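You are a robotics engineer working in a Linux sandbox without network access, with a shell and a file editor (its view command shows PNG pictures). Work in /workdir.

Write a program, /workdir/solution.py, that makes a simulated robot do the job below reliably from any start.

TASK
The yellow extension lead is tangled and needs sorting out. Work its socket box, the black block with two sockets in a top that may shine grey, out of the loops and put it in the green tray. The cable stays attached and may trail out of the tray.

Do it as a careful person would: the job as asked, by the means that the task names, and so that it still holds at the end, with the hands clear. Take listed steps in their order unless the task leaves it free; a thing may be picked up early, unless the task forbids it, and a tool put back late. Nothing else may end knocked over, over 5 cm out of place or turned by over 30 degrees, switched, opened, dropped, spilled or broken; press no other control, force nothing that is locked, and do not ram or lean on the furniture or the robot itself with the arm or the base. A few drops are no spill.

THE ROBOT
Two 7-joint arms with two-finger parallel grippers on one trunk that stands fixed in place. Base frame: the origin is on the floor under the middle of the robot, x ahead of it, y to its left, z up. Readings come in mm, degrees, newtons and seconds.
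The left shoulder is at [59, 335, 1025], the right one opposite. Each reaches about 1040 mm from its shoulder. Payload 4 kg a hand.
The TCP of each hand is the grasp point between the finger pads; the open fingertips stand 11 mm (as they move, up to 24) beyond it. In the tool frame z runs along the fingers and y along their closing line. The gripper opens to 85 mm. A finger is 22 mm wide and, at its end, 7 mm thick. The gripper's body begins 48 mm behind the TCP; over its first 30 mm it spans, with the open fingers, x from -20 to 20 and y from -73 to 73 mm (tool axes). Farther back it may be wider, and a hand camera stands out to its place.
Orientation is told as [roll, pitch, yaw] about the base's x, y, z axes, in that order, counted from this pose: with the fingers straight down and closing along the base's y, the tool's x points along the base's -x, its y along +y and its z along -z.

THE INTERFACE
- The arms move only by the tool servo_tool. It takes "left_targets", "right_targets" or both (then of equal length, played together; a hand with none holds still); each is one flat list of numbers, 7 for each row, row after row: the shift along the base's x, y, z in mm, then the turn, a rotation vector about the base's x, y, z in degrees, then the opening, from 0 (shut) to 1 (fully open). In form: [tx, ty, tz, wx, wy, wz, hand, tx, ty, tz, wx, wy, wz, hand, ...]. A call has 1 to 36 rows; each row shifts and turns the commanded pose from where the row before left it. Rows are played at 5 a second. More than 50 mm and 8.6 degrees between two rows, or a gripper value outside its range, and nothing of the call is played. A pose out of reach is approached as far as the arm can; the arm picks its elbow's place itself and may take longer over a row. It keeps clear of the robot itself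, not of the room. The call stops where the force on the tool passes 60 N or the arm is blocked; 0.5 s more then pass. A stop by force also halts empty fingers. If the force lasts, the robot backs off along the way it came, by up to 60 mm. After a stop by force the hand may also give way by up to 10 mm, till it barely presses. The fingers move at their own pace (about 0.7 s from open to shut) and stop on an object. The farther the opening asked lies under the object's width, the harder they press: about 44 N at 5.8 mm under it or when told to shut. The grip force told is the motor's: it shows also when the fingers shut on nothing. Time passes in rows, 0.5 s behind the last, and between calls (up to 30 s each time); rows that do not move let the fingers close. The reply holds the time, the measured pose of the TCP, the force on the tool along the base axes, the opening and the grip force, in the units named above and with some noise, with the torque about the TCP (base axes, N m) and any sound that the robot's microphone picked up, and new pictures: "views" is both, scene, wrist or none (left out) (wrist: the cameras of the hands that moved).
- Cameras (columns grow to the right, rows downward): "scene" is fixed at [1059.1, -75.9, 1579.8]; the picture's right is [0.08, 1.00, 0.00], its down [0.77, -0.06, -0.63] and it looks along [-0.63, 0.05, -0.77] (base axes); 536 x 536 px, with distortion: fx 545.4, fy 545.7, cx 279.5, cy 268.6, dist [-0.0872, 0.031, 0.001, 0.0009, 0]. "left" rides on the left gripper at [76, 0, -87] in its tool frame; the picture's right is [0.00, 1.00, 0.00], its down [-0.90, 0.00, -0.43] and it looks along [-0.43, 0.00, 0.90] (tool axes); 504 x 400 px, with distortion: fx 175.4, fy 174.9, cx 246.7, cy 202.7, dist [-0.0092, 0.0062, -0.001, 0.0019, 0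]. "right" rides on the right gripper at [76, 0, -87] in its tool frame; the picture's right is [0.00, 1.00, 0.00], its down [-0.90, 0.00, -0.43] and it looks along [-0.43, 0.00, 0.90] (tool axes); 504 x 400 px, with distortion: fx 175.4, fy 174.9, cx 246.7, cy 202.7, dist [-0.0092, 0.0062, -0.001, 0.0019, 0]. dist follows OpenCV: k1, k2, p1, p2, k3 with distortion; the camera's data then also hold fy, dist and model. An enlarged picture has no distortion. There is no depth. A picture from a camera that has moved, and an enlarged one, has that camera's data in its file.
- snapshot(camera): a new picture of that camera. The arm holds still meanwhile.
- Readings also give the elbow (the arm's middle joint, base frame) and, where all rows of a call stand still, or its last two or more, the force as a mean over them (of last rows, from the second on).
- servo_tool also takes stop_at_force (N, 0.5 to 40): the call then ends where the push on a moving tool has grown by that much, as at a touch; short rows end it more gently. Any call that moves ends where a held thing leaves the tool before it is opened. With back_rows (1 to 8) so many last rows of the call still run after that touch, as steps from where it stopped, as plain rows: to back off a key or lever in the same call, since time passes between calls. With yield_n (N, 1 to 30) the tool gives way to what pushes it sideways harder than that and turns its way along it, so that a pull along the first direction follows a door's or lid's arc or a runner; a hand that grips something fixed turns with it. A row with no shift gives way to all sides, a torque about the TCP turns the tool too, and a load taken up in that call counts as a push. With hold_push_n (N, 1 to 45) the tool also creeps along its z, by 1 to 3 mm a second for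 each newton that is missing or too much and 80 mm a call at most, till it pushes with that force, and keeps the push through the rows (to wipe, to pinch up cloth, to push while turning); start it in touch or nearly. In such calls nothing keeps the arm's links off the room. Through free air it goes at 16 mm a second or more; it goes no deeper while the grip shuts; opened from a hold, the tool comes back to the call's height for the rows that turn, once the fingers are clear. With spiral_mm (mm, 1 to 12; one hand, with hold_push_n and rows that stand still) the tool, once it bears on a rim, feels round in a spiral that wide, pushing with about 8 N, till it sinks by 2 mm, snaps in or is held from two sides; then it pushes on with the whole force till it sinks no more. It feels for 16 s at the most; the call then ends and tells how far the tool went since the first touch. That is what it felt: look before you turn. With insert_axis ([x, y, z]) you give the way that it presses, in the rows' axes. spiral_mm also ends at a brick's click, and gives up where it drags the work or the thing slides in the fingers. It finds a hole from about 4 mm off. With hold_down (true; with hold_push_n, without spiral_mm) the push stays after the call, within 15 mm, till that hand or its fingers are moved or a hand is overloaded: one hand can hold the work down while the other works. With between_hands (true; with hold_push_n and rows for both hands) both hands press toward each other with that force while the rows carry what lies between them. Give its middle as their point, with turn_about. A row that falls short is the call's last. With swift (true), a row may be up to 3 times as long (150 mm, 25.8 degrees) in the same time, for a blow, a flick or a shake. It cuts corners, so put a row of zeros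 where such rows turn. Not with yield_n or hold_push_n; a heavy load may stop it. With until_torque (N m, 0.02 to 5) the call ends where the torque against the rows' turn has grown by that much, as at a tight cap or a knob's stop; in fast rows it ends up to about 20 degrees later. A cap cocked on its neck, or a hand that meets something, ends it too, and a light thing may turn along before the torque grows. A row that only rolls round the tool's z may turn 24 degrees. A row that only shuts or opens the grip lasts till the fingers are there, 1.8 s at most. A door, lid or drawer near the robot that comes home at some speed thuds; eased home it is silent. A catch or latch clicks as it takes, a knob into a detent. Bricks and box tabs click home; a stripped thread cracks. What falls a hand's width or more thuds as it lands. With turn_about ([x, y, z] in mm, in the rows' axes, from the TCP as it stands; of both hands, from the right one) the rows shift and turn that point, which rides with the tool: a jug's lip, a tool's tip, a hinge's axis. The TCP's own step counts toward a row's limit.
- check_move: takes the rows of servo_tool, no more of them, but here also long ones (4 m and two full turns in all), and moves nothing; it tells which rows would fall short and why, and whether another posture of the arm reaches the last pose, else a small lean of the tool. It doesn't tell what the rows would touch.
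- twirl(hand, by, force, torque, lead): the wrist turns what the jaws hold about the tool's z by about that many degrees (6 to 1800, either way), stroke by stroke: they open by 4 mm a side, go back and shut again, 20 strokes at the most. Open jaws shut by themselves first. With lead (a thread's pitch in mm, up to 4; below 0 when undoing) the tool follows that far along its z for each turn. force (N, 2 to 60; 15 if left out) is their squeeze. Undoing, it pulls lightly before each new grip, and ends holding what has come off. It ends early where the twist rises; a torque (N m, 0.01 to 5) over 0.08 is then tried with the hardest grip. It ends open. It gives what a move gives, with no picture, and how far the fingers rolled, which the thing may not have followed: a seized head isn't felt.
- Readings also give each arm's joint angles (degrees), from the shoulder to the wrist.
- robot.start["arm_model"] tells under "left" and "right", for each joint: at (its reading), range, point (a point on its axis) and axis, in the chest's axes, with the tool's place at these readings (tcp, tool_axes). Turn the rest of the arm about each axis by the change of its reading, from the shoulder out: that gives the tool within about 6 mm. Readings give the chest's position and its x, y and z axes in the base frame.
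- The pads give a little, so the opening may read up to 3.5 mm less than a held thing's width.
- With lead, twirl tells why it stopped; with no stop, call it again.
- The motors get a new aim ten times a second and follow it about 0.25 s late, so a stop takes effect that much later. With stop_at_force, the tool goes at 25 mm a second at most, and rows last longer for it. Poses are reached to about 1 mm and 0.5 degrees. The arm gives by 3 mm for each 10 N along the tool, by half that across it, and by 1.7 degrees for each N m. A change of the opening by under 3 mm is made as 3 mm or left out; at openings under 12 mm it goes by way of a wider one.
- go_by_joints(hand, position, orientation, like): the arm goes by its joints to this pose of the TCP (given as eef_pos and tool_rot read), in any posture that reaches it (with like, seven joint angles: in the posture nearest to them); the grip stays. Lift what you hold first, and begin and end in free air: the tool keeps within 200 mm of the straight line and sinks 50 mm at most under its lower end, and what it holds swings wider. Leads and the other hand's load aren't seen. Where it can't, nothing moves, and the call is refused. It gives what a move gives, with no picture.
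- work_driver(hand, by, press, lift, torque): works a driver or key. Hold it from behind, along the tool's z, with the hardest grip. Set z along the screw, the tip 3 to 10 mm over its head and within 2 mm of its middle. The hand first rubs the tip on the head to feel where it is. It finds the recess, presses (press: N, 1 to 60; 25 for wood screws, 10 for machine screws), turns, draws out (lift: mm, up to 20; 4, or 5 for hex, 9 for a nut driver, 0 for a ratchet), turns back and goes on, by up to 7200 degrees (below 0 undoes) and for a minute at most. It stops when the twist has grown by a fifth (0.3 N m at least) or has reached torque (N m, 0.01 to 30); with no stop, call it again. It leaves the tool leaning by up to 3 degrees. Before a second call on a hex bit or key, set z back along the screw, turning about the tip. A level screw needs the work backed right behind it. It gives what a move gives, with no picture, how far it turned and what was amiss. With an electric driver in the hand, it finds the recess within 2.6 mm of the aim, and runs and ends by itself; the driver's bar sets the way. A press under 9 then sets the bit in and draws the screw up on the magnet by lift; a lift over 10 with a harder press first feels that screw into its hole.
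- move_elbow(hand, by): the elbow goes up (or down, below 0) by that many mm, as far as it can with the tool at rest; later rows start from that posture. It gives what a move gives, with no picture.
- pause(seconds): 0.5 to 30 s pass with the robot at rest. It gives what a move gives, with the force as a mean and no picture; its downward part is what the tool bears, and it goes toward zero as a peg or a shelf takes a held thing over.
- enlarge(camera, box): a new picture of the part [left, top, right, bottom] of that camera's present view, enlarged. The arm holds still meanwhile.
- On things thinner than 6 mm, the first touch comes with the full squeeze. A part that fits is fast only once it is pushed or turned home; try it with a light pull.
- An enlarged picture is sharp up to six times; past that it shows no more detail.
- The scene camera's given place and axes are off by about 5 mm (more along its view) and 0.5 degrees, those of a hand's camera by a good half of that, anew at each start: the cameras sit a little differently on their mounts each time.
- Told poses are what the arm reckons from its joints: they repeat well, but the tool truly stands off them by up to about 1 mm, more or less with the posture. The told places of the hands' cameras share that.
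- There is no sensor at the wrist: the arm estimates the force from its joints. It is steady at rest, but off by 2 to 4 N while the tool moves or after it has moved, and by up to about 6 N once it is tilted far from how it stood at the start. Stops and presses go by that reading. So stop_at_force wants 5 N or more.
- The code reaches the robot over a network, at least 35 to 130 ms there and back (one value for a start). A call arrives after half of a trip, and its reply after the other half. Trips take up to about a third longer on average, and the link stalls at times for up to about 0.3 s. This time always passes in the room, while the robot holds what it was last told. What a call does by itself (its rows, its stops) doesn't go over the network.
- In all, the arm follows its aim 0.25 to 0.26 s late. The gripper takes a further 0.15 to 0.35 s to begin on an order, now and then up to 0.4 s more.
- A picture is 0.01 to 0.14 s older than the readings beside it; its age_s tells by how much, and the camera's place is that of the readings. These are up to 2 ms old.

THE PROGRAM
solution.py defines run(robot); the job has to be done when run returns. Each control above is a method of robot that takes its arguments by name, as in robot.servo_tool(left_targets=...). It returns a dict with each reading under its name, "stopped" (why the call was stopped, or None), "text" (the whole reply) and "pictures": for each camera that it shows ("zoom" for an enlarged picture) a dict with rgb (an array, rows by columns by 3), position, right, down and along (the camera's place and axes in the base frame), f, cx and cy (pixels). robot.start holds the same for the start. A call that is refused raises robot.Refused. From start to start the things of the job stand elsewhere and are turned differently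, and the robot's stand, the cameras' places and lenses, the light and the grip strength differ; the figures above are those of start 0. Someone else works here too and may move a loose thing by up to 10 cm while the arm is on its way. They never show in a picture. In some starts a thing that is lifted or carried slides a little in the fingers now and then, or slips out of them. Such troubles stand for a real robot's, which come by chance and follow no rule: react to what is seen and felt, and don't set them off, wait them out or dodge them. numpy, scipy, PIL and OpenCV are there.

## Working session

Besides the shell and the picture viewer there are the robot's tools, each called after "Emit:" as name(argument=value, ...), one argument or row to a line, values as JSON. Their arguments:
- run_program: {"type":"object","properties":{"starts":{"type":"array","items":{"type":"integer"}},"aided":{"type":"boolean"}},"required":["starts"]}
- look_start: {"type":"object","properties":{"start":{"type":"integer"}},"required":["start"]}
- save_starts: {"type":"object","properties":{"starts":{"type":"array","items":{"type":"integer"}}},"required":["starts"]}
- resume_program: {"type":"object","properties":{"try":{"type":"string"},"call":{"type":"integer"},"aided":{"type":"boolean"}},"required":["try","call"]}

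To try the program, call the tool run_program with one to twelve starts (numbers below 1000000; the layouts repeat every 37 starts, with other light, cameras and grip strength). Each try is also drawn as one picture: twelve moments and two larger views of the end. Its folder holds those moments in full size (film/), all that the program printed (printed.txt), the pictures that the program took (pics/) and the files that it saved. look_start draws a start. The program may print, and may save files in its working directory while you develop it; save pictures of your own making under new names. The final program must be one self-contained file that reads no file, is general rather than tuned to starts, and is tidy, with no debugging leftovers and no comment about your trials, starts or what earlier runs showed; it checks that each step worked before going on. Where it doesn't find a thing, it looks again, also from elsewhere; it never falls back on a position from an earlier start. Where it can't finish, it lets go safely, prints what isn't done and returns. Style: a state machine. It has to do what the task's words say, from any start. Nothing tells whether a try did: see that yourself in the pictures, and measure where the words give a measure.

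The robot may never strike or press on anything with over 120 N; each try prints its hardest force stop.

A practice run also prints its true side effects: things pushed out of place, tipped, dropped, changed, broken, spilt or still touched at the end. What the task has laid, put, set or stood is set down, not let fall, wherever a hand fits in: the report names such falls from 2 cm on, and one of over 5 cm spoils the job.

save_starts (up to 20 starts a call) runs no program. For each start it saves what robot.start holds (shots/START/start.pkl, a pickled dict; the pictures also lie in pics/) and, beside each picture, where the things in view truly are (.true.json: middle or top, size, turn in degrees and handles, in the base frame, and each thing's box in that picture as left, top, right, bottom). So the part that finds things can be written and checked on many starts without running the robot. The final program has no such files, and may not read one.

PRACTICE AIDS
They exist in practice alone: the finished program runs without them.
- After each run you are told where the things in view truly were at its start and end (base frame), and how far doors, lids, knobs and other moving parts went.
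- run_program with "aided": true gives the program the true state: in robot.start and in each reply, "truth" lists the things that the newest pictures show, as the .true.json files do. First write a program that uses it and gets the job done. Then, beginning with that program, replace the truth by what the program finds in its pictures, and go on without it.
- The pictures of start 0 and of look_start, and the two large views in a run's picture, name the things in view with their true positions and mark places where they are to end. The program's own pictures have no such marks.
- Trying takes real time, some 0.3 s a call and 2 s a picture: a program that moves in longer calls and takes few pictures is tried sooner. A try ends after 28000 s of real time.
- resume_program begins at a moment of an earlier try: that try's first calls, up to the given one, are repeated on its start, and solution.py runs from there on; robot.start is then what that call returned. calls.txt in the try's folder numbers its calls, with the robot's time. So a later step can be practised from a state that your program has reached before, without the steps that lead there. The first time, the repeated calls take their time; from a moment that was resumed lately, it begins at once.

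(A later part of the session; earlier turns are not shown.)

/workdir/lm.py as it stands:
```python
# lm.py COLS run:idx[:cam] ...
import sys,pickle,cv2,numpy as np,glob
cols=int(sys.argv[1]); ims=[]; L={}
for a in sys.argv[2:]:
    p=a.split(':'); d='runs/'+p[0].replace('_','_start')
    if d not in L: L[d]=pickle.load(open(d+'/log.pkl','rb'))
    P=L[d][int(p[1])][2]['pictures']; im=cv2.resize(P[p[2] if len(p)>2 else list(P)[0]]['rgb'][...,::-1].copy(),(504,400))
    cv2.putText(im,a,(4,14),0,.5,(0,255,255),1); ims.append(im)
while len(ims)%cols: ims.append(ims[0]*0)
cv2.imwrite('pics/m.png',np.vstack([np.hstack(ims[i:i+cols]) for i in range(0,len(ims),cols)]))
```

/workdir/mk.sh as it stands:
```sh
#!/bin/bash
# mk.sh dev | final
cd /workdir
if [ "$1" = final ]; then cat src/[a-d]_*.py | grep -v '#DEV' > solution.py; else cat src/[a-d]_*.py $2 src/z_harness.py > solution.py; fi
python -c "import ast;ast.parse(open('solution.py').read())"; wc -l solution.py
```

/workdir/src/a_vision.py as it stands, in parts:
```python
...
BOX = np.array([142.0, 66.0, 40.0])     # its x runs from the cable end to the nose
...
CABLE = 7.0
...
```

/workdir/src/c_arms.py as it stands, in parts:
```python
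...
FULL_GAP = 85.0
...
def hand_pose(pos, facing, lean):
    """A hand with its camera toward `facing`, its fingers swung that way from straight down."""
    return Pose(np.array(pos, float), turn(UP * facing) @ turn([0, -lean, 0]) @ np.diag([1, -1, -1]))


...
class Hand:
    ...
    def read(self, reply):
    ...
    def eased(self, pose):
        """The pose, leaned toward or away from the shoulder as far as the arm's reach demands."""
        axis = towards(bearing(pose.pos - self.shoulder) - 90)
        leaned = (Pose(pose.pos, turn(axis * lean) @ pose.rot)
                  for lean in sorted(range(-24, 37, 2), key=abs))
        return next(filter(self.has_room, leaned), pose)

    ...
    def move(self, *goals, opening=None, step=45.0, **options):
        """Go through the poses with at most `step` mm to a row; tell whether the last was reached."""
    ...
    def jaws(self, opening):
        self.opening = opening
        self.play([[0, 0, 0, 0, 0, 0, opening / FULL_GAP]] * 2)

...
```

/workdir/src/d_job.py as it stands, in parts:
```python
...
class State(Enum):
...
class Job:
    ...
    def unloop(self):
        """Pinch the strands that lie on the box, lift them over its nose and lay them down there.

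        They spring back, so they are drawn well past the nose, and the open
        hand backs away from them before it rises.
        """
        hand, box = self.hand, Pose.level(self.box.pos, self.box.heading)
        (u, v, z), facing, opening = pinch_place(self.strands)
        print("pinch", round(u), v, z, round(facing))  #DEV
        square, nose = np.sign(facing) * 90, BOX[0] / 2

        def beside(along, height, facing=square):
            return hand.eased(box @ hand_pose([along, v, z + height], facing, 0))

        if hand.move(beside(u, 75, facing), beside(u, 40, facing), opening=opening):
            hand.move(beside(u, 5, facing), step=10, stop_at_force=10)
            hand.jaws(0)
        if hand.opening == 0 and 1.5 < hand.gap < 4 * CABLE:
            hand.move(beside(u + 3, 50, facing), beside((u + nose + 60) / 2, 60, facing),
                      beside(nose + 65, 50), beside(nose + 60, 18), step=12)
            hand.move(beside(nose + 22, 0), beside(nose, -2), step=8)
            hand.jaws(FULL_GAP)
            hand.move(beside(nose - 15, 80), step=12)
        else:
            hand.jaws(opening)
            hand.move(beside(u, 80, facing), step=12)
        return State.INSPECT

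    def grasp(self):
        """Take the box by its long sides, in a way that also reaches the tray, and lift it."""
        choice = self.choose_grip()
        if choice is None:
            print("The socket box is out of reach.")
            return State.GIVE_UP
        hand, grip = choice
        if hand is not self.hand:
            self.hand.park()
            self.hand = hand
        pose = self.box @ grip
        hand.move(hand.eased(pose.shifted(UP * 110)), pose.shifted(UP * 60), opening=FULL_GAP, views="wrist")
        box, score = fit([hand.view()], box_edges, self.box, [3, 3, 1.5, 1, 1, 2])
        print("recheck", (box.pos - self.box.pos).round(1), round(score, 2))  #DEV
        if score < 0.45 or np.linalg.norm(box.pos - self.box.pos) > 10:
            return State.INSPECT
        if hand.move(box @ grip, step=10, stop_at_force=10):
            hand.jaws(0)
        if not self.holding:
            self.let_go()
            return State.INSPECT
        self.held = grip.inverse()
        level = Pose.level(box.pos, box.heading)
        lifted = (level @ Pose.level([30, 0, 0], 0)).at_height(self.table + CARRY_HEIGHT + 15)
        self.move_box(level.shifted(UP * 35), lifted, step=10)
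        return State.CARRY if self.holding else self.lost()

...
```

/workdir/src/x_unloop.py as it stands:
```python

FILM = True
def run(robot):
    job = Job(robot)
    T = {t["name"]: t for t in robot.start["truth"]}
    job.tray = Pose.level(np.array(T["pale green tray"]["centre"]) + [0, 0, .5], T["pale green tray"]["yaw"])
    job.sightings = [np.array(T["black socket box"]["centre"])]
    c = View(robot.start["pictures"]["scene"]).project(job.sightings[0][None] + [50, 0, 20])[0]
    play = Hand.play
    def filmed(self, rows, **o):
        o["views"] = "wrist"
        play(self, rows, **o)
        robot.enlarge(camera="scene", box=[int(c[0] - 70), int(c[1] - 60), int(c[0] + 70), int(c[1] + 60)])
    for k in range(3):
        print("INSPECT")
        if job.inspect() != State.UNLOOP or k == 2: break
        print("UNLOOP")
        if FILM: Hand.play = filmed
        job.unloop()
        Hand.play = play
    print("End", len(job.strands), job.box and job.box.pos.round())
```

View /workdir/pics/m.png

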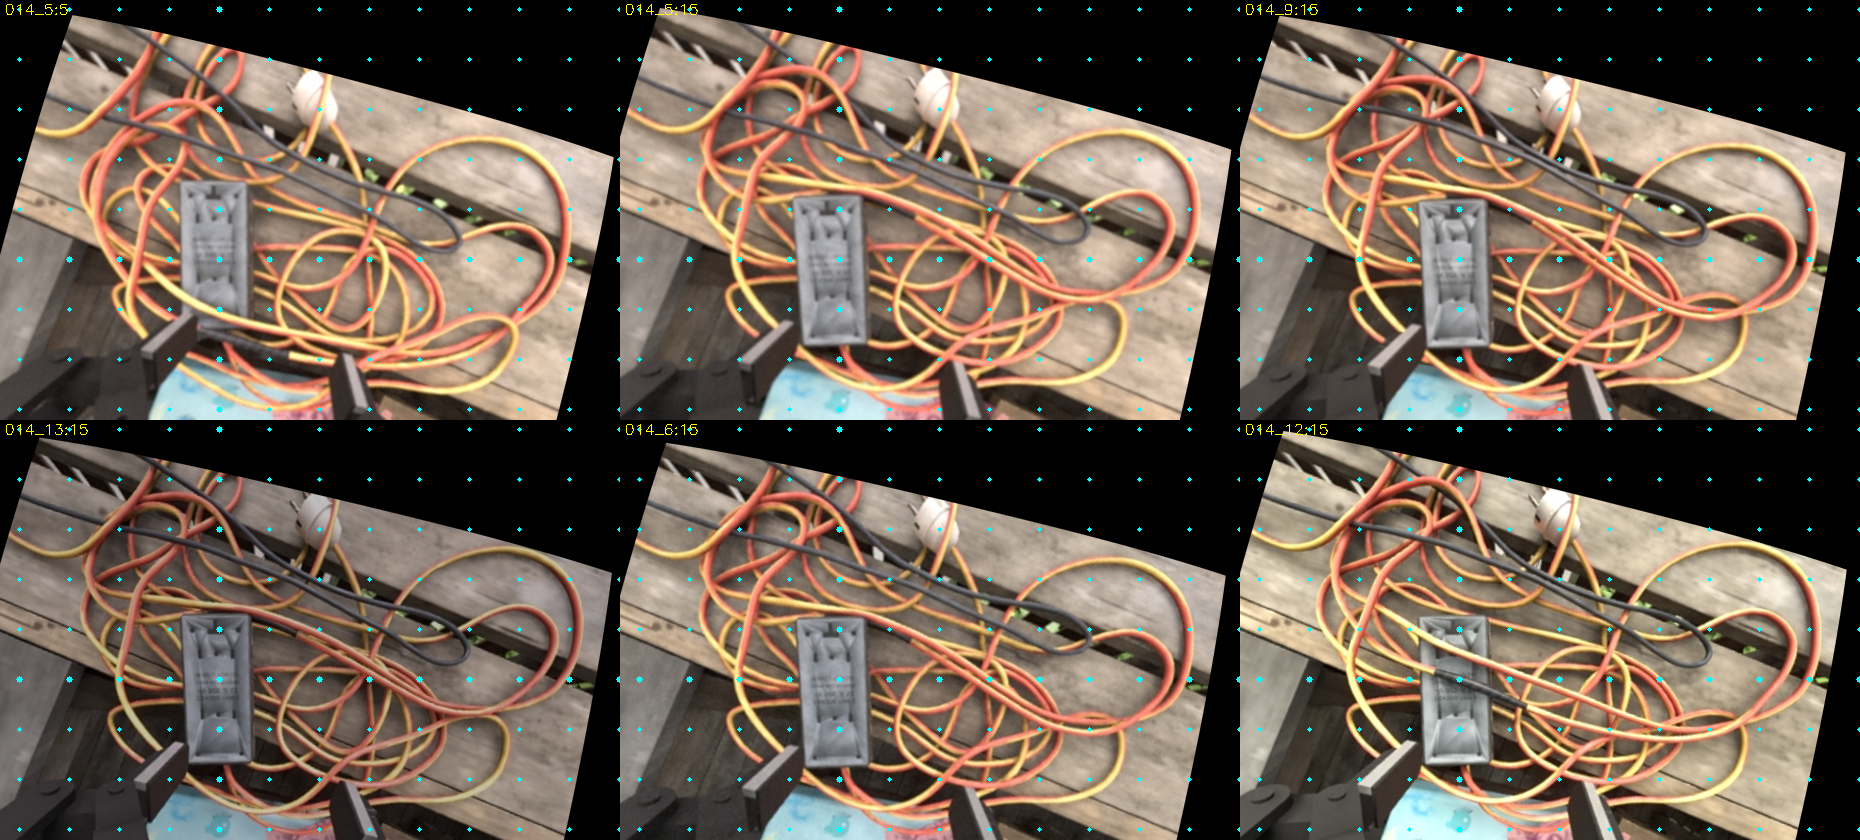

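```bash
cd /workdir; python - <<'E'
s=open('src/d_job.py').read()
old=s[s.index("        square, nose = np.sign"):s.index("    def grasp")]
new='''        side, nose = np.sign(v), BOX[0] / 2

        def beside(along, out, up, facing=-side * 70):
            return hand.eased(box @ hand_pose([along, v + side * out, z + up], facing, 0))

        if hand.move(beside(u, 0, 75, facing), beside(u, 0, 40, facing), opening=opening):
            hand.move(beside(u, 0, 4, facing), step=10, stop_at_force=10)
            hand.jaws(0)
        if hand.opening == 0 and 1.5 < hand.gap < 4 * CABLE:
            hand.move(beside(u + 3, 0, 45, facing), beside((u + nose + 55) / 2, 20, 55),
                      beside(nose + 55, 45, 45), beside(nose + 30, 40, 15), step=12)
            hand.move(beside(nose + 12, 30, -10), beside(nose + 3, 22, -13), step=8)
            hand.jaws(FULL_GAP)
            hand.move(beside(nose - 5, 20, -5), beside(nose - 25, 15, 80), step=12)
        else:
            hand.jaws(opening)
            hand.move(beside(u, 0, 80, facing), step=12)
        return State.INSPECT

'''
s=s.replace(old,new)
open('src/d_job.py','w').write(s)
E
sed -i 's/k == 2/k == 1/' src/x_unloop.py; ./mk.sh dev src/x_unloop.py
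```

```text
925 solution.py
```

Emit:
run_program(
  starts=[4,10,9,12],
  aided=true,
)

```text
start 4: the program ran to its end; ended at 38 s after 20 calls; force stops 0; side effects: none; picture: runs/019_start4/film.png
truly, at the start (base frame, mm): black socket box middle [733.0, -224.0, 754.0], turned -157.0 degrees; pale green tray middle [426.0, 379.0, 742.0], turned 125.0 degrees; long orange lead middle [772.0, -283.0, 730.0]; cream plug of the power strip middle [736.0, 465.0, 743.0], turned -139.0 degrees
truly, at the end (base frame, mm): black socket box middle [734.0, -223.0, 754.0], turned -156.0 degrees; pale green tray middle [426.0, 379.0, 742.0], turned 125.0 degrees; long orange lead middle [784.0, -279.0, 730.0]; white plug of the long lead middle [933.0, -249.0, 745.0], turned -28.0 degrees; cream plug of the power strip middle [736.0, 465.0, 743.0], turned -139.0 degrees; white power strip middle [891.0, 217.0, 740.0], turned -82.0 degrees
INSPECT UNLOOP INSPECT End 1365 [ 734. -224.  754.] | tilt 178 | short: 0

start 10: the program ran to its end; ended at 35 s after 20 calls; force stops 0; side effects: none; picture: runs/019_start10/film.png
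truly, at the start (base frame, mm): black socket box middle [733.0, -224.0, 754.0], turned -157.0 degrees; pale green tray middle [490.0, 167.0, 742.0], turned 148.0 degrees; tool drawer middle [453.0, 294.0, 606.0], slid to 0.0 (shut 0.0, open 260.0); cream plug of the power strip middle [736.0, 465.0, 743.0], turned -139.0 degrees
truly, at the end (base frame, mm): black socket box middle [735.0, -223.0, 754.0], turned -155.0 degrees; pale green tray middle [490.0, 167.0, 742.0], turned 148.0 degrees; long orange lead middle [784.0, -279.0, 730.0]; white plug of the long lead middle [932.0, -248.0, 745.0], turned -28.0 degrees; tool drawer middle [453.0, 294.0, 606.0], slid to 0.0 (shut 0.0, open 260.0); cream plug of the power strip middle [736.0, 465.0, 743.0], turned -139.0 degrees; white power strip middle [891.0, 217.0, 740.0], turned -82.0 degrees
truly, parts that move: tool drawer slides from 0 (shut) to 260 (open) mm: 0 at the start, 0 to 0 on the way, 0 at the end
INSPECT UNLOOP INSPECT End 998 [ 736. -222.  756.] | tilt 178 | short: 0

start 9: the program ran to its end; ended at 37 s after 20 calls; force stops 0; side effects: none; picture: runs/019_start9/film.png
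truly, at the start (base frame, mm): black socket box middle [683.0, -224.0, 754.0], turned -157.0 degrees; pale green tray middle [526.0, 243.0, 742.0], turned -90.0 degrees; cream plug of the power strip middle [686.0, 465.0, 743.0], turned -139.0 degrees; tool drawer middle [403.0, 294.0, 606.0], slid to 0.0 (shut 0.0, open 260.0); long orange lead middle [722.0, -283.0, 730.0]; white power strip middle [841.0, 217.0, 740.0], turned -82.0 degrees; grey and orange lead of the power strip middle [845.0, 282.0, 735.0]
truly, at the end (base frame, mm): black socket box middle [684.0, -224.0, 754.0], turned -155.0 degrees; pale green tray middle [526.0, 243.0, 742.0], turned -90.0 degrees; long orange lead middle [735.0, -278.0, 730.0]; white plug of the long lead middle [884.0, -249.0, 745.0], turned -28.0 degrees; cream plug of the power strip middle [686.0, 465.0, 743.0], turned -139.0 degrees; tool drawer middle [403.0, 294.0, 606.0], slid to 0.0 (shut 0.0, open 260.0); white power strip middle [841.0, 217.0, 740.0], turned -82.0 degrees; grey and orange lead of the power strip middle [848.0, 282.0, 734.0]
truly, parts that move: tool drawer slides from 0 (shut) to 260 (open) mm: 0 at the start, 0 to 0 on the way, 0 at the end
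INSPECT UNLOOP INSPECT End 1289 [ 683. -225.  755.] | tilt 178 | short: 0

start 12: the program ran to its end; ended at 34 s after 20 calls; force stops 0; side effects: none; picture: runs/019_start12/film.png
truly, at the start (base frame, mm): black socket box middle [733.0, -224.0, 754.0], turned -157.0 degrees; pale green tray middle [436.0, 145.0, 742.0], turned 11.0 degrees
truly, at the end (base frame, mm): black socket box middle [735.0, -223.0, 754.0], turned -155.0 degrees; pale green tray middle [436.0, 145.0, 742.0], turned 11.0 degrees; long orange lead middle [785.0, -279.0, 731.0]; white plug of the long lead middle [933.0, -249.0, 745.0], turned -28.0 degrees; roll of black tape middle [1105.0, -86.0, 705.0], turned -90.0 degrees; white power strip middle [891.0, 217.0, 740.0], turned -82.0 degrees
INSPECT UNLOOP INSPECT End 1301 [ 737. -221.  758.] | tilt 179 | short: 0
```

```bash
cd /workdir; grep '#\|T  box' runs/019_start10/full.txt | cut -c1-70 | sed -n 6,16p; python lm.py 4 019_10:10 019_10:12 019_10:14 019_10:16 019_4:10 019_4:12 019_4:14 019_4:16 019_9:11 019_9:13 019_9:15 019_9:17
```

```text
   #6 t=14.6 r [683, -302, 780] [0, 0, -87] [-3, 0, 0] 51.2 [-20, 71, 
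   #8 t=16.6 r [682, -302, 781] [0, 0, -87] [-4, 1, 0] 8.1 [-20, 71, -
        T  box [736.0, -223.0, 754.0] 25 178
   #10 t=22.4 r [864, -270, 791] [20, 1, -87] [0, 0, 0] 6.8 [-8, 78, -
   #12 t=24.5 r [834, -264, 767] [14, 0, -87] [0, -1, 4] 6.8 [-7, 80, 
        T  box [736.0, -222.0, 754.0] 25 179
   #14 t=26.3 r [832, -263, 764] [14, 1, -87] [-2, 0, 0] 85.3 [-7, 80,
        T  box [735.0, -223.0, 754.0] 25 179
   #16 t=28.7 r [804, -268, 856] [10, 0, -87] [-2, 1, -1] 85.3 [-7, 73
        T  box [735.0, -223.0, 754.0] 25 178
   #18 t=32.1 r [580, -210, 876] [0, 25, -171] [-1, 1, 0] 85.3 [-11, 3
```

View /workdir/pics/m.png

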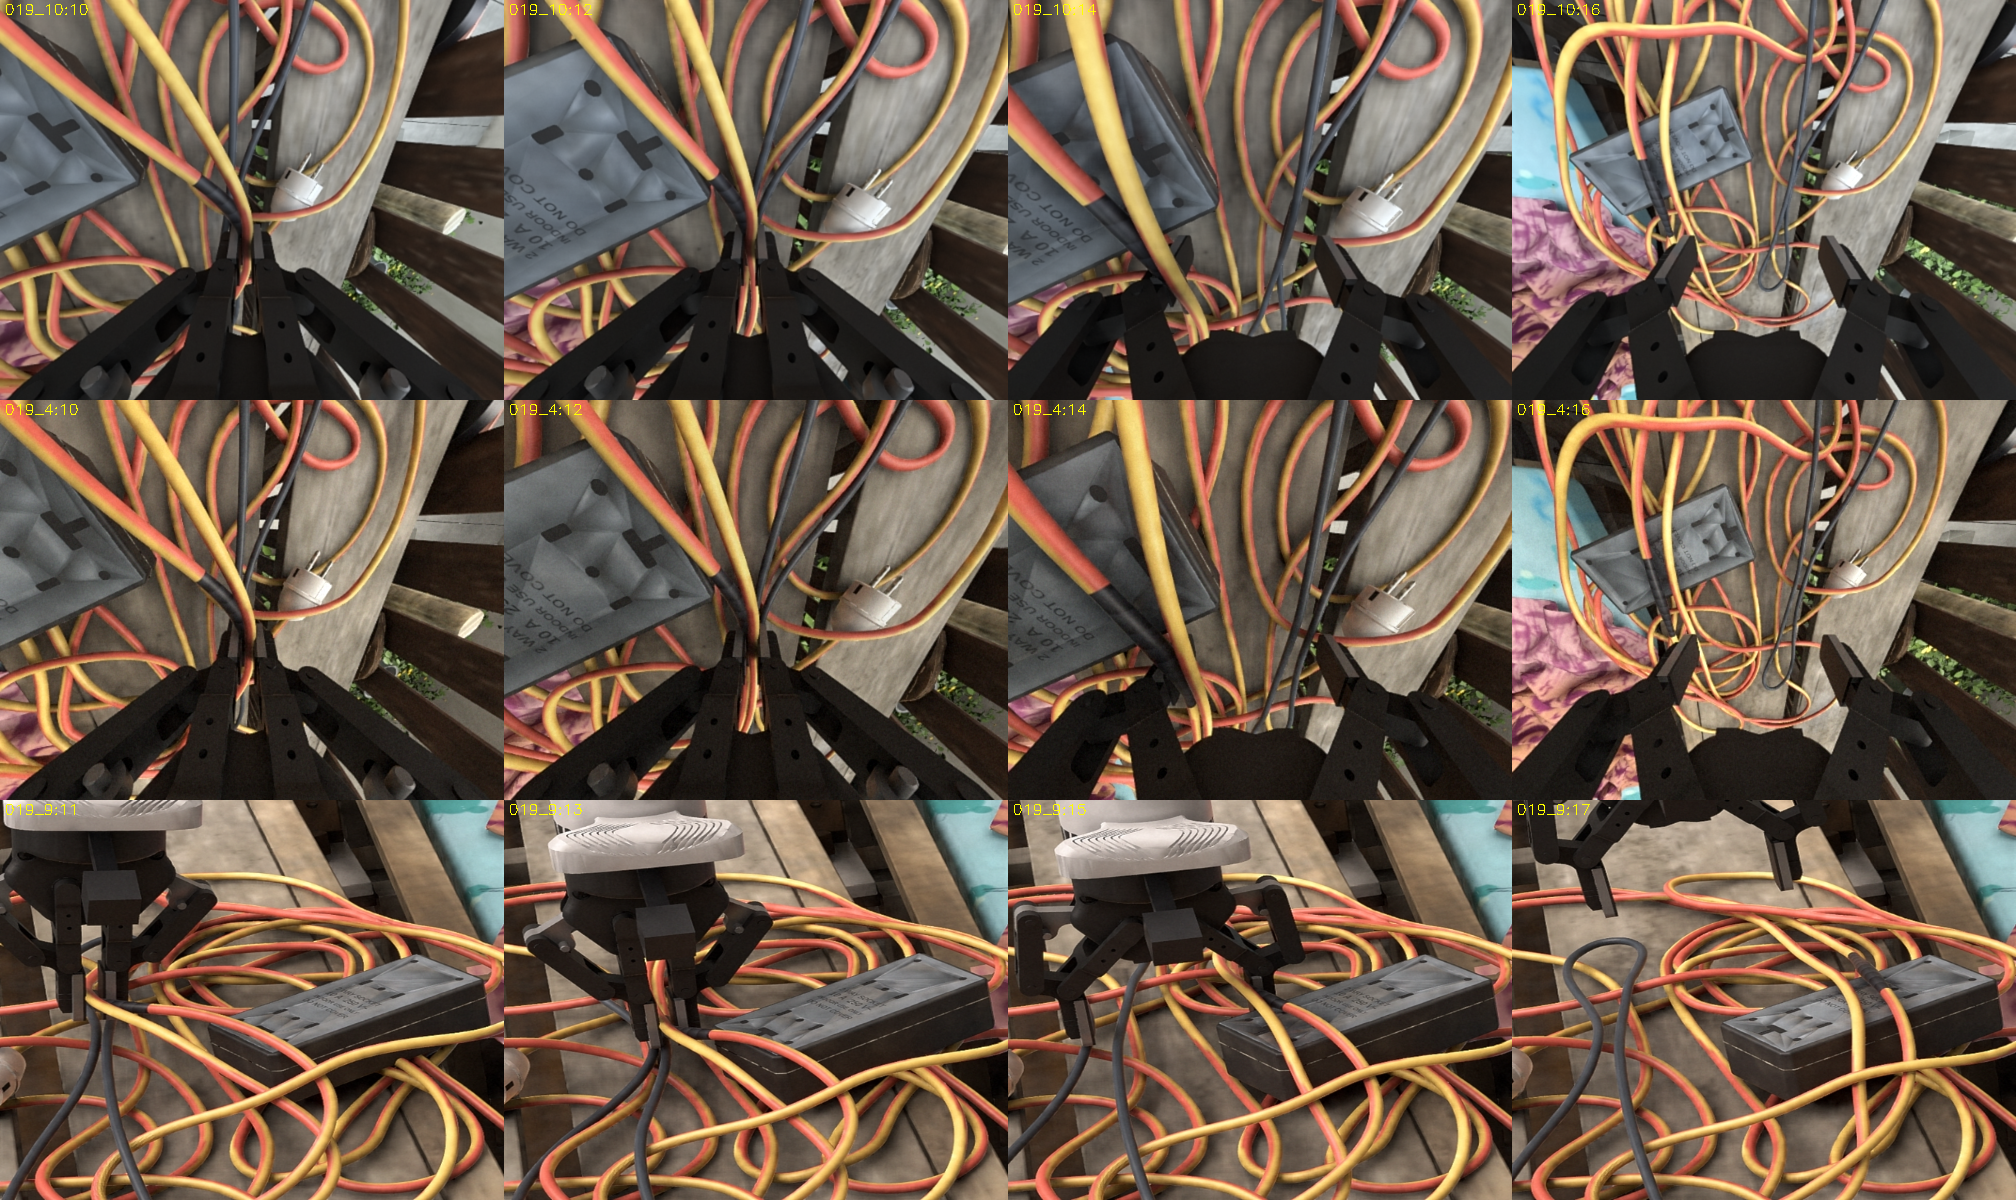

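```bash
cd /workdir; python - <<'E'
s=open('src/d_job.py').read()
old=s[s.index("            hand.move(beside(u + 3, 0, 45"):s.index("        else:\n            hand.jaws(opening)")]
new='''            square = -side * 90
            hand.move(beside(u + 3, 0, 45, facing), beside(nose + 12, 0, 50, square),
                      beside(nose + 20, 0, 2, square), beside(nose + 55, -8, -8, square), step=12)
            hand.move(beside(nose + 22, 3, -12, square), beside(nose + 8, 15, -13), step=8)
            hand.jaws(FULL_GAP)
            hand.move(beside(nose - 2, 15, -7), beside(nose - 25, 15, 80), step=12)
'''
s=s.replace(old,new)
open('src/d_job.py','w').write(s)
E
./mk.sh dev src/x_unloop.py
```

```text
926 solution.py
```

Emit:
run_program(
  starts=[4,10,9],
  aided=true,
)

```text
start 4: the program ran to its end; ended at 38 s after 20 calls; force stops 0; side effects: none; picture: runs/020_start4/film.png
truly, at the start (base frame, mm): black socket box middle [733.0, -224.0, 754.0], turned -157.0 degrees; pale green tray middle [426.0, 379.0, 742.0], turned 125.0 degrees; long orange lead middle [772.0, -283.0, 730.0]; cream plug of the power strip middle [736.0, 465.0, 743.0], turned -139.0 degrees
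truly, at the end (base frame, mm): black socket box middle [723.0, -227.0, 755.0], turned -155.0 degrees; pale green tray middle [426.0, 379.0, 742.0], turned 125.0 degrees; long orange lead middle [794.0, -274.0, 729.0]; white plug of the long lead middle [938.0, -253.0, 744.0], turned -28.0 degrees; cream plug of the power strip middle [736.0, 465.0, 742.0], turned -139.0 degrees
INSPECT UNLOOP INSPECT End 0 [ 723. -227.  757.] | tilt 174 | short: 0

start 10: the program ran to its end; ended at 37 s after 20 calls; force stops 0; side effects: none; picture: runs/020_start10/film.png
truly, at the start (base frame, mm): black socket box middle [733.0, -224.0, 754.0], turned -157.0 degrees; pale green tray middle [490.0, 167.0, 742.0], turned 148.0 degrees; tool drawer middle [453.0, 294.0, 606.0], slid to 0.0 (shut 0.0, open 260.0); cream plug of the power strip middle [736.0, 465.0, 743.0], turned -139.0 degrees
truly, at the end (base frame, mm): black socket box middle [727.0, -224.0, 754.0], turned -155.0 degrees; pale green tray middle [490.0, 167.0, 742.0], turned 148.0 degrees; long orange lead middle [793.0, -275.0, 729.0]; white plug of the long lead middle [936.0, -251.0, 744.0], turned -27.0 degrees; tool drawer middle [453.0, 294.0, 606.0], slid to 0.0 (shut 0.0, open 260.0); cream plug of the power strip middle [736.0, 465.0, 743.0], turned -139.0 degrees; white power strip middle [891.0, 217.0, 740.0], turned -82.0 degrees
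truly, parts that move: tool drawer slides from 0 (shut) to 260 (open) mm: 0 at the start, 0 to 0 on the way, 0 at the end
INSPECT UNLOOP INSPECT End 0 [ 728. -224.  757.] | tilt 176 | short: 0

start 9: the program ran to its end; ended at 36 s after 20 calls; force stops 0; side effects: none; picture: runs/020_start9/film.png
truly, at the start (base frame, mm): black socket box middle [683.0, -224.0, 754.0], turned -157.0 degrees; pale green tray middle [526.0, 243.0, 742.0], turned -90.0 degrees; cream plug of the power strip middle [686.0, 465.0, 743.0], turned -139.0 degrees; tool drawer middle [403.0, 294.0, 606.0], slid to 0.0 (shut 0.0, open 260.0); long orange lead middle [722.0, -283.0, 730.0]; white power strip middle [841.0, 217.0, 740.0], turned -82.0 degrees; grey and orange lead of the power strip middle [845.0, 282.0, 735.0]
truly, at the end (base frame, mm): black socket box middle [675.0, -226.0, 755.0], turned -156.0 degrees; pale green tray middle [526.0, 243.0, 742.0], turned -90.0 degrees; long orange lead middle [743.0, -274.0, 730.0]; white plug of the long lead middle [884.0, -250.0, 745.0], turned -27.0 degrees; cream plug of the power strip middle [686.0, 465.0, 743.0], turned -139.0 degrees; tool drawer middle [403.0, 294.0, 606.0], slid to 0.0 (shut 0.0, open 260.0); white power strip middle [841.0, 217.0, 740.0], turned -82.0 degrees; grey and orange lead of the power strip middle [850.0, 283.0, 734.0]
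truly, parts that move: tool drawer slides from 0 (shut) to 260 (open) mm: 0 at the start, 0 to 0 on the way, 0 at the end
INSPECT UNLOOP INSPECT End 0 [ 675. -226.  755.] | tilt 175 | short: 0
```

```bash
cd /workdir; cat > ul.sh <<'E'
for d in runs/$1_*; do echo -n "$d: "; awk '/#/{n=$1} /T  box/{printf "%s(%d,%d h%s t%s) ", n, substr($3,2), $4, $6, 180-$7} /^End/{print $1,$2}' $d/full.txt; done
E
bash ul.sh 020; python lm.py 4 020_10:10 020_10:12 020_10:14 020_10:16 020_9:11 020_9:13 020_9:15 020_9:17
```

```text
runs/020_start10: (733,-224 h23 t2) #8(737,-222 h26 t2) #10(736,-222 h25 t1) #12(736,-224 h24 t3) #14(727,-224 h25 t4) End 0
runs/020_start4: (733,-224 h23 t2) #8(736,-223 h25 t2) #10(735,-223 h25 t2) #12(733,-226 h23 t3) #12(733,-226 h23 t4) #14(723,-227 h25 t6) End 0
runs/020_start9: (683,-224 h23 t2) #8(685,-224 h24 t2) #10(684,-224 h24 t2) #14(675,-226 h24 t5) End 0
```

View /workdir/pics/m.png

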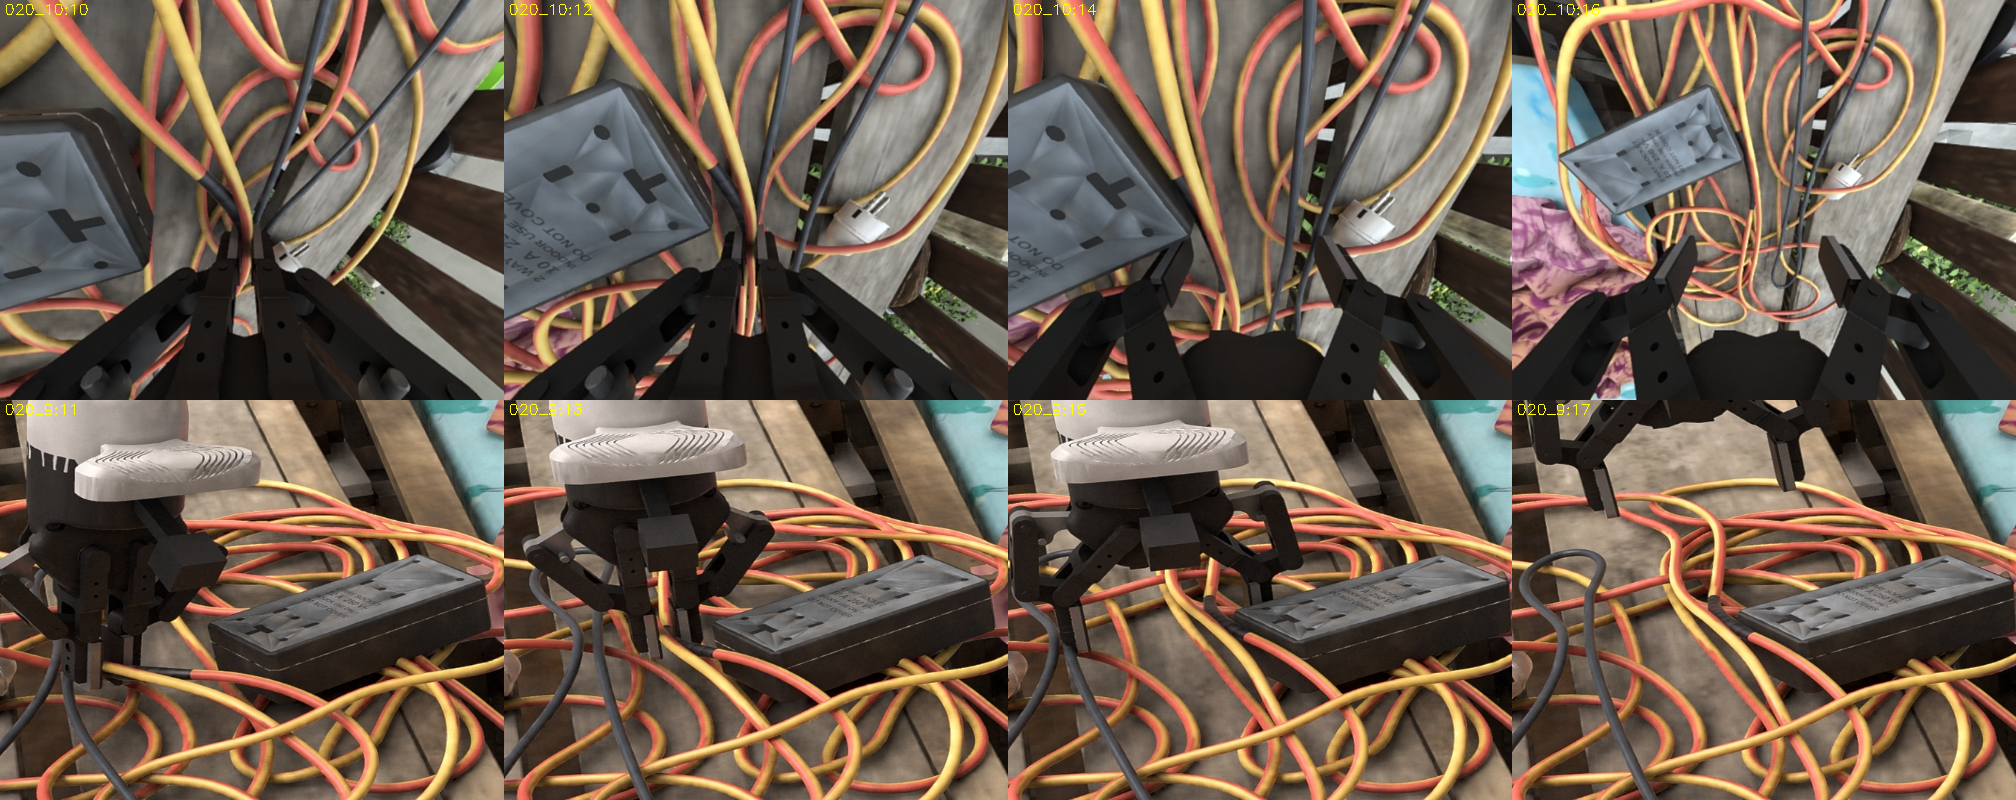

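```bash
cd /workdir; sed -i 's/beside(nose + 55, -8, -8, square)/beside(nose + 58, -20, -9, square)/' src/d_job.py; sed -i 's/FILM = True/FILM = False/; s/k == 1/k == 2/' src/x_unloop.py; ./mk.sh dev src/x_unloop.py
```

```text
926 solution.py
```

Emit:
run_program(
  starts=[39,40,41,42,45,47,49,15,16,17,18,56],
  aided=true,
)

```text
start 39: the program ran to its end; ended at 36 s after 13 calls; force stops 0; side effects: none; picture: runs/021_start39/film.png
truly, at the start (base frame, mm): black socket box middle [733.0, -224.0, 754.0], turned -157.0 degrees; pale green tray middle [561.0, 144.0, 742.0], turned -102.0 degrees; long orange lead middle [772.0, -283.0, 730.0]; tool drawer middle [453.0, 294.0, 606.0], slid to 0.0 (shut 0.0, open 260.0); white plug of the long lead middle [930.0, -246.0, 745.0], turned -28.0 degrees; cream plug of the power strip middle [736.0, 465.0, 743.0], turned -139.0 degrees
truly, at the end (base frame, mm): black socket box middle [726.0, -224.0, 754.0], turned -154.0 degrees; pale green tray middle [561.0, 144.0, 742.0], turned -102.0 degrees; long orange lead middle [793.0, -272.0, 729.0]; white plug of the long lead middle [936.0, -250.0, 744.0], turned -28.0 degrees; roll of black tape middle [1105.0, -86.0, 705.0], turned -90.0 degrees; tool drawer middle [453.0, 294.0, 606.0], slid to 0.0 (shut 0.0, open 260.0); white power strip middle [890.0, 217.0, 740.0], turned -82.0 degrees; cream plug of the power strip middle [735.0, 465.0, 743.0], turned -139.0 degrees
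truly, parts that move: tool drawer slides from 0 (shut) to 260 (open) mm: 0 at the start, 0 to 0 on the way, 0 at the end
INSPECT UNLOOP INSPECT End 0 [ 727. -223.  757.] | tilt 176 | short: 0

start 40: the program ran to its end; ended at 37 s after 13 calls; force stops 0; side effects: none; picture: runs/021_start40/film.png
truly, at the start (base frame, mm): black socket box middle [733.0, -224.0, 754.0], turned -157.0 degrees; pale green tray middle [474.0, 431.0, 742.0], turned -73.0 degrees; cream plug of the power strip middle [736.0, 465.0, 743.0], turned -139.0 degrees; tool drawer middle [453.0, 294.0, 606.0], slid to 0.0 (shut 0.0, open 260.0); long orange lead middle [772.0, -283.0, 730.0]; grey and orange lead of the power strip middle [895.0, 282.0, 735.0]; white power strip middle [891.0, 217.0, 740.0], turned -82.0 degrees
truly, at the end (base frame, mm): black socket box middle [727.0, -224.0, 754.0], turned -155.0 degrees; pale green tray middle [474.0, 431.0, 742.0], turned -73.0 degrees; long orange lead middle [794.0, -273.0, 730.0]; white plug of the long lead middle [936.0, -251.0, 744.0], turned -27.0 degrees; cream plug of the power strip middle [736.0, 465.0, 743.0], turned -139.0 degrees; tool drawer middle [453.0, 294.0, 606.0], slid to 0.0 (shut 0.0, open 260.0); white power strip middle [891.0, 217.0, 740.0], turned -82.0 degrees; grey and orange lead of the power strip middle [900.0, 280.0, 735.0]; roll of black tape middle [1105.0, -86.0, 705.0], turned -90.0 degrees
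truly, parts that move: tool drawer slides from 0 (shut) to 260 (open) mm: 0 at the start, 0 to 0 on the way, 0 at the end
INSPECT UNLOOP INSPECT End 0 [ 728. -223.  756.] | tilt 176 | short: 0

start 41: the program ran to its end; ended at 36 s after 13 calls; force stops 0; side effects: none; picture: runs/021_start41/film.png
truly, at the start (base frame, mm): black socket box middle [733.0, -224.0, 754.0], turned -157.0 degrees; pale green tray middle [426.0, 379.0, 742.0], turned 125.0 degrees
truly, at the end (base frame, mm): black socket box middle [725.0, -225.0, 754.0], turned -155.0 degrees; pale green tray middle [426.0, 379.0, 742.0], turned 125.0 degrees; long orange lead middle [793.0, -273.0, 729.0]; white plug of the long lead middle [936.0, -251.0, 744.0], turned -28.0 degrees; roll of black tape middle [1105.0, -86.0, 705.0], turned -90.0 degrees; white power strip middle [890.0, 217.0, 740.0], turned -82.0 degrees
INSPECT UNLOOP INSPECT End 0 [ 726. -225.  757.] | tilt 175 | short: 0

start 42: the program ran to its end; ended at 36 s after 13 calls; force stops 0; side effects: none; picture: runs/021_start42/film.png
truly, at the start (base frame, mm): black socket box middle [733.0, -224.0, 754.0], turned -157.0 degrees; pale green tray middle [472.0, 213.0, 742.0], turned -152.0 degrees; purple batik cloth middle [327.0, -719.0, 570.0], its own corners [[94.0, -287.0, 551.0], [100.0, -1119.0, 553.0], [439.0, -1146.0, 551.0], [521.0, -362.0, 551.0]], 45% lying open; tool drawer middle [453.0, 294.0, 606.0], slid to 0.0 (shut 0.0, open 260.0)
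truly, at the end (base frame, mm): black socket box middle [724.0, -224.0, 755.0], turned -155.0 degrees; pale green tray middle [472.0, 213.0, 742.0], turned -152.0 degrees; long orange lead middle [793.0, -273.0, 729.0]; white plug of the long lead middle [937.0, -252.0, 744.0], turned -27.0 degrees; roll of black tape middle [1105.0, -86.0, 705.0], turned -90.0 degrees; tool drawer middle [453.0, 294.0, 606.0], slid to 0.0 (shut 0.0, open 260.0); white power strip middle [891.0, 217.0, 740.0], turned -82.0 degrees
truly, parts that move: tool drawer slides from 0 (shut) to 260 (open) mm: 0 at the start, 0 to 0 on the way, 0 at the end
INSPECT UNLOOP INSPECT End 0 [ 724. -223.  755.] | tilt 175 | short: 0

start 45: the program ran to its end; ended at 36 s after 13 calls; force stops 0; side effects: none; picture: runs/021_start45/film.png
truly, at the start (base frame, mm): black socket box middle [733.0, -324.0, 754.0], turned -157.0 degrees; pale green tray middle [479.0, 309.0, 742.0], turned 75.0 degrees; long orange lead middle [772.0, -383.0, 730.0]
truly, at the end (base frame, mm): black socket box middle [724.0, -325.0, 755.0], turned -155.0 degrees; pale green tray middle [479.0, 309.0, 742.0], turned 75.0 degrees; long orange lead middle [793.0, -374.0, 729.0]; white plug of the long lead middle [936.0, -351.0, 744.0], turned -28.0 degrees; roll of black tape middle [1105.0, -186.0, 705.0], turned -90.0 degrees; white power strip middle [890.0, 117.0, 740.0], turned -82.0 degrees
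INSPECT UNLOOP INSPECT End 0 [ 724. -323.  758.] | tilt 175 | short: 0

start 47: the program ran to its end; ended at 36 s after 13 calls; force stops 0; side effects: none; picture: runs/021_start47/film.png
truly, at the start (base frame, mm): black socket box middle [733.0, -224.0, 754.0], turned -157.0 degrees; pale green tray middle [490.0, 167.0, 742.0], turned 148.0 degrees; long orange lead middle [772.0, -283.0, 730.0]
truly, at the end (base frame, mm): black socket box middle [726.0, -226.0, 754.0], turned -154.0 degrees; pale green tray middle [490.0, 167.0, 742.0], turned 148.0 degrees; long orange lead middle [793.0, -273.0, 729.0]; white plug of the long lead middle [936.0, -251.0, 744.0], turned -28.0 degrees; roll of black tape middle [1105.0, -86.0, 705.0], turned -90.0 degrees; white power strip middle [891.0, 217.0, 740.0], turned -82.0 degrees
INSPECT UNLOOP INSPECT End 0 [ 727. -226.  757.] | tilt 175 | short: 0

start 49: the program ran to its end; ended at 37 s after 13 calls; force stops 0; side effects: none; picture: runs/021_start49/film.png
truly, at the start (base frame, mm): black socket box middle [733.0, -224.0, 754.0], turned -157.0 degrees; pale green tray middle [436.0, 145.0, 742.0], turned 11.0 degrees; tool drawer middle [453.0, 294.0, 606.0], slid to 0.0 (shut 0.0, open 260.0); cream plug of the power strip middle [736.0, 465.0, 743.0], turned -139.0 degrees
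truly, at the end (base frame, mm): black socket box middle [726.0, -225.0, 754.0], turned -155.0 degrees; pale green tray middle [436.0, 145.0, 742.0], turned 11.0 degrees; long orange lead middle [793.0, -273.0, 729.0]; white plug of the long lead middle [936.0, -251.0, 744.0], turned -28.0 degrees; tool drawer middle [453.0, 294.0, 606.0], slid to 0.0 (shut 0.0, open 260.0); roll of black tape middle [1105.0, -86.0, 705.0], turned -90.0 degrees; cream plug of the power strip middle [736.0, 465.0, 743.0], turned -139.0 degrees; white power strip middle [891.0, 217.0, 740.0], turned -82.0 degrees
truly, parts that move: tool drawer slides from 0 (shut) to 260 (open) mm: 0 at the start, 0 to 0 on the way, 0 at the end
INSPECT UNLOOP INSPECT End 0 [ 727. -224.  757.] | tilt 176 | short: 0

start 15: the program ran to its end; ended at 36 s after 13 calls; force stops 0; side effects: none; picture: runs/021_start15/film.png
truly, at the start (base frame, mm): black socket box middle [733.0, -224.0, 754.0], turned -157.0 degrees; pale green tray middle [431.0, 324.0, 742.0], turned 64.0 degrees; long orange lead middle [772.0, -283.0, 730.0]
truly, at the end (base frame, mm): black socket box middle [726.0, -224.0, 754.0], turned -155.0 degrees; pale green tray middle [431.0, 324.0, 742.0], turned 64.0 degrees; long orange lead middle [794.0, -273.0, 729.0]; white plug of the long lead middle [936.0, -251.0, 744.0], turned -28.0 degrees; roll of black tape middle [1105.0, -86.0, 705.0], turned -90.0 degrees; white power strip middle [891.0, 217.0, 740.0], turned -82.0 degrees
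INSPECT UNLOOP INSPECT End 0 [ 728. -223.  757.] | tilt 176 | short: 0

start 16: the program ran to its end; ended at 35 s after 13 calls; force stops 0; side effects: none; picture: runs/021_start16/film.png
truly, at the start (base frame, mm): black socket box middle [733.0, -224.0, 754.0], turned -157.0 degrees; pale green tray middle [525.0, 136.0, 742.0], turned 137.0 degrees; tool drawer middle [453.0, 294.0, 606.0], slid to 0.0 (shut 0.0, open 260.0); long orange lead middle [772.0, -283.0, 730.0]
truly, at the end (base frame, mm): black socket box middle [720.0, -228.0, 754.0], turned -158.0 degrees; pale green tray middle [525.0, 136.0, 742.0], turned 137.0 degrees; long orange lead middle [791.0, -273.0, 729.0]; white plug of the long lead middle [937.0, -252.0, 744.0], turned -27.0 degrees; round paint brush middle [1103.0, -228.0, 689.0], turned -90.0 degrees; roll of black tape middle [1105.0, -86.0, 705.0], turned -90.0 degrees; tool drawer middle [453.0, 294.0, 606.0], slid to 0.0 (shut 0.0, open 260.0); white power strip middle [891.0, 217.0, 740.0], turned -82.0 degrees
truly, parts that move: tool drawer slides from 0 (shut) to 260 (open) mm: 0 at the start, 0 to 0 on the way, 0 at the end
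INSPECT UNLOOP INSPECT End 0 [ 719. -228.  753.] | tilt 174 | short: 0

start 17: the program ran to its end; ended at 35 s after 13 calls; force stops 0; side effects: none; picture: runs/021_start17/film.png
truly, at the start (base frame, mm): black socket box middle [733.0, -224.0, 754.0], turned -157.0 degrees; pale green tray middle [473.0, 129.0, 742.0], turned -49.0 degrees; long orange lead middle [772.0, -283.0, 730.0]; tool drawer middle [453.0, 294.0, 606.0], slid to 0.0 (shut 0.0, open 260.0); white power strip middle [891.0, 217.0, 740.0], turned -82.0 degrees; cream plug of the power strip middle [736.0, 465.0, 743.0], turned -139.0 degrees
truly, at the end (base frame, mm): black socket box middle [725.0, -224.0, 754.0], turned -154.0 degrees; pale green tray middle [473.0, 129.0, 742.0], turned -49.0 degrees; long orange lead middle [794.0, -273.0, 729.0]; white plug of the long lead middle [936.0, -251.0, 744.0], turned -28.0 degrees; tool drawer middle [453.0, 294.0, 606.0], slid to 0.0 (shut 0.0, open 260.0); roll of black tape middle [1105.0, -86.0, 705.0], turned -90.0 degrees; white power strip middle [891.0, 217.0, 740.0], turned -82.0 degrees; cream plug of the power strip middle [736.0, 465.0, 743.0], turned -139.0 degrees
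truly, parts that move: tool drawer slides from 0 (shut) to 260 (open) mm: 0 at the start, 0 to 0 on the way, 0 at the end
INSPECT UNLOOP INSPECT End 0 [ 728. -225.  758.] | tilt 176 | short: 0

start 18: the program ran to its end; ended at 34 s after 13 calls; force stops 0; side effects: none; picture: runs/021_start18/film.png
truly, at the start (base frame, mm): black socket box middle [683.0, -224.0, 754.0], turned -157.0 degrees; pale green tray middle [440.0, 184.0, 742.0], turned -96.0 degrees; long orange lead middle [722.0, -283.0, 730.0]; cream plug of the power strip middle [686.0, 465.0, 743.0], turned -139.0 degrees
truly, at the end (base frame, mm): black socket box middle [675.0, -225.0, 755.0], turned -156.0 degrees; pale green tray middle [440.0, 184.0, 742.0], turned -96.0 degrees; long orange lead middle [746.0, -272.0, 729.0]; white plug of the long lead middle [891.0, -257.0, 743.0], turned -30.0 degrees; roll of black tape middle [1055.0, -86.0, 705.0], turned -90.0 degrees; cream plug of the power strip middle [686.0, 465.0, 743.0], turned -139.0 degrees; white power strip middle [841.0, 217.0, 740.0], turned -82.0 degrees
INSPECT UNLOOP INSPECT End 0 [ 676. -226.  757.] | tilt 175 | short: 0

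start 56: the program ran to its end; ended at 39 s after 13 calls; force stops 0; side effects: none; picture: runs/021_start56/film.png
truly, at the start (base frame, mm): black socket box middle [683.0, -274.0, 754.0], turned -157.0 degrees; pale green tray middle [329.0, 19.0, 742.0], turned -96.0 degrees; long orange lead middle [722.0, -333.0, 730.0]
truly, at the end (base frame, mm): black socket box middle [678.0, -274.0, 754.0], turned -155.0 degrees; pale green tray middle [329.0, 19.0, 742.0], turned -96.0 degrees; long orange lead middle [744.0, -322.0, 730.0]; white plug of the long lead middle [885.0, -300.0, 744.0], turned -27.0 degrees; roll of black tape middle [1055.0, -136.0, 705.0], turned -90.0 degrees; white power strip middle [841.0, 167.0, 740.0], turned -82.0 degrees
INSPECT UNLOOP INSPECT End 0 [ 678. -272.  756.] | tilt 176 | short: 0
```

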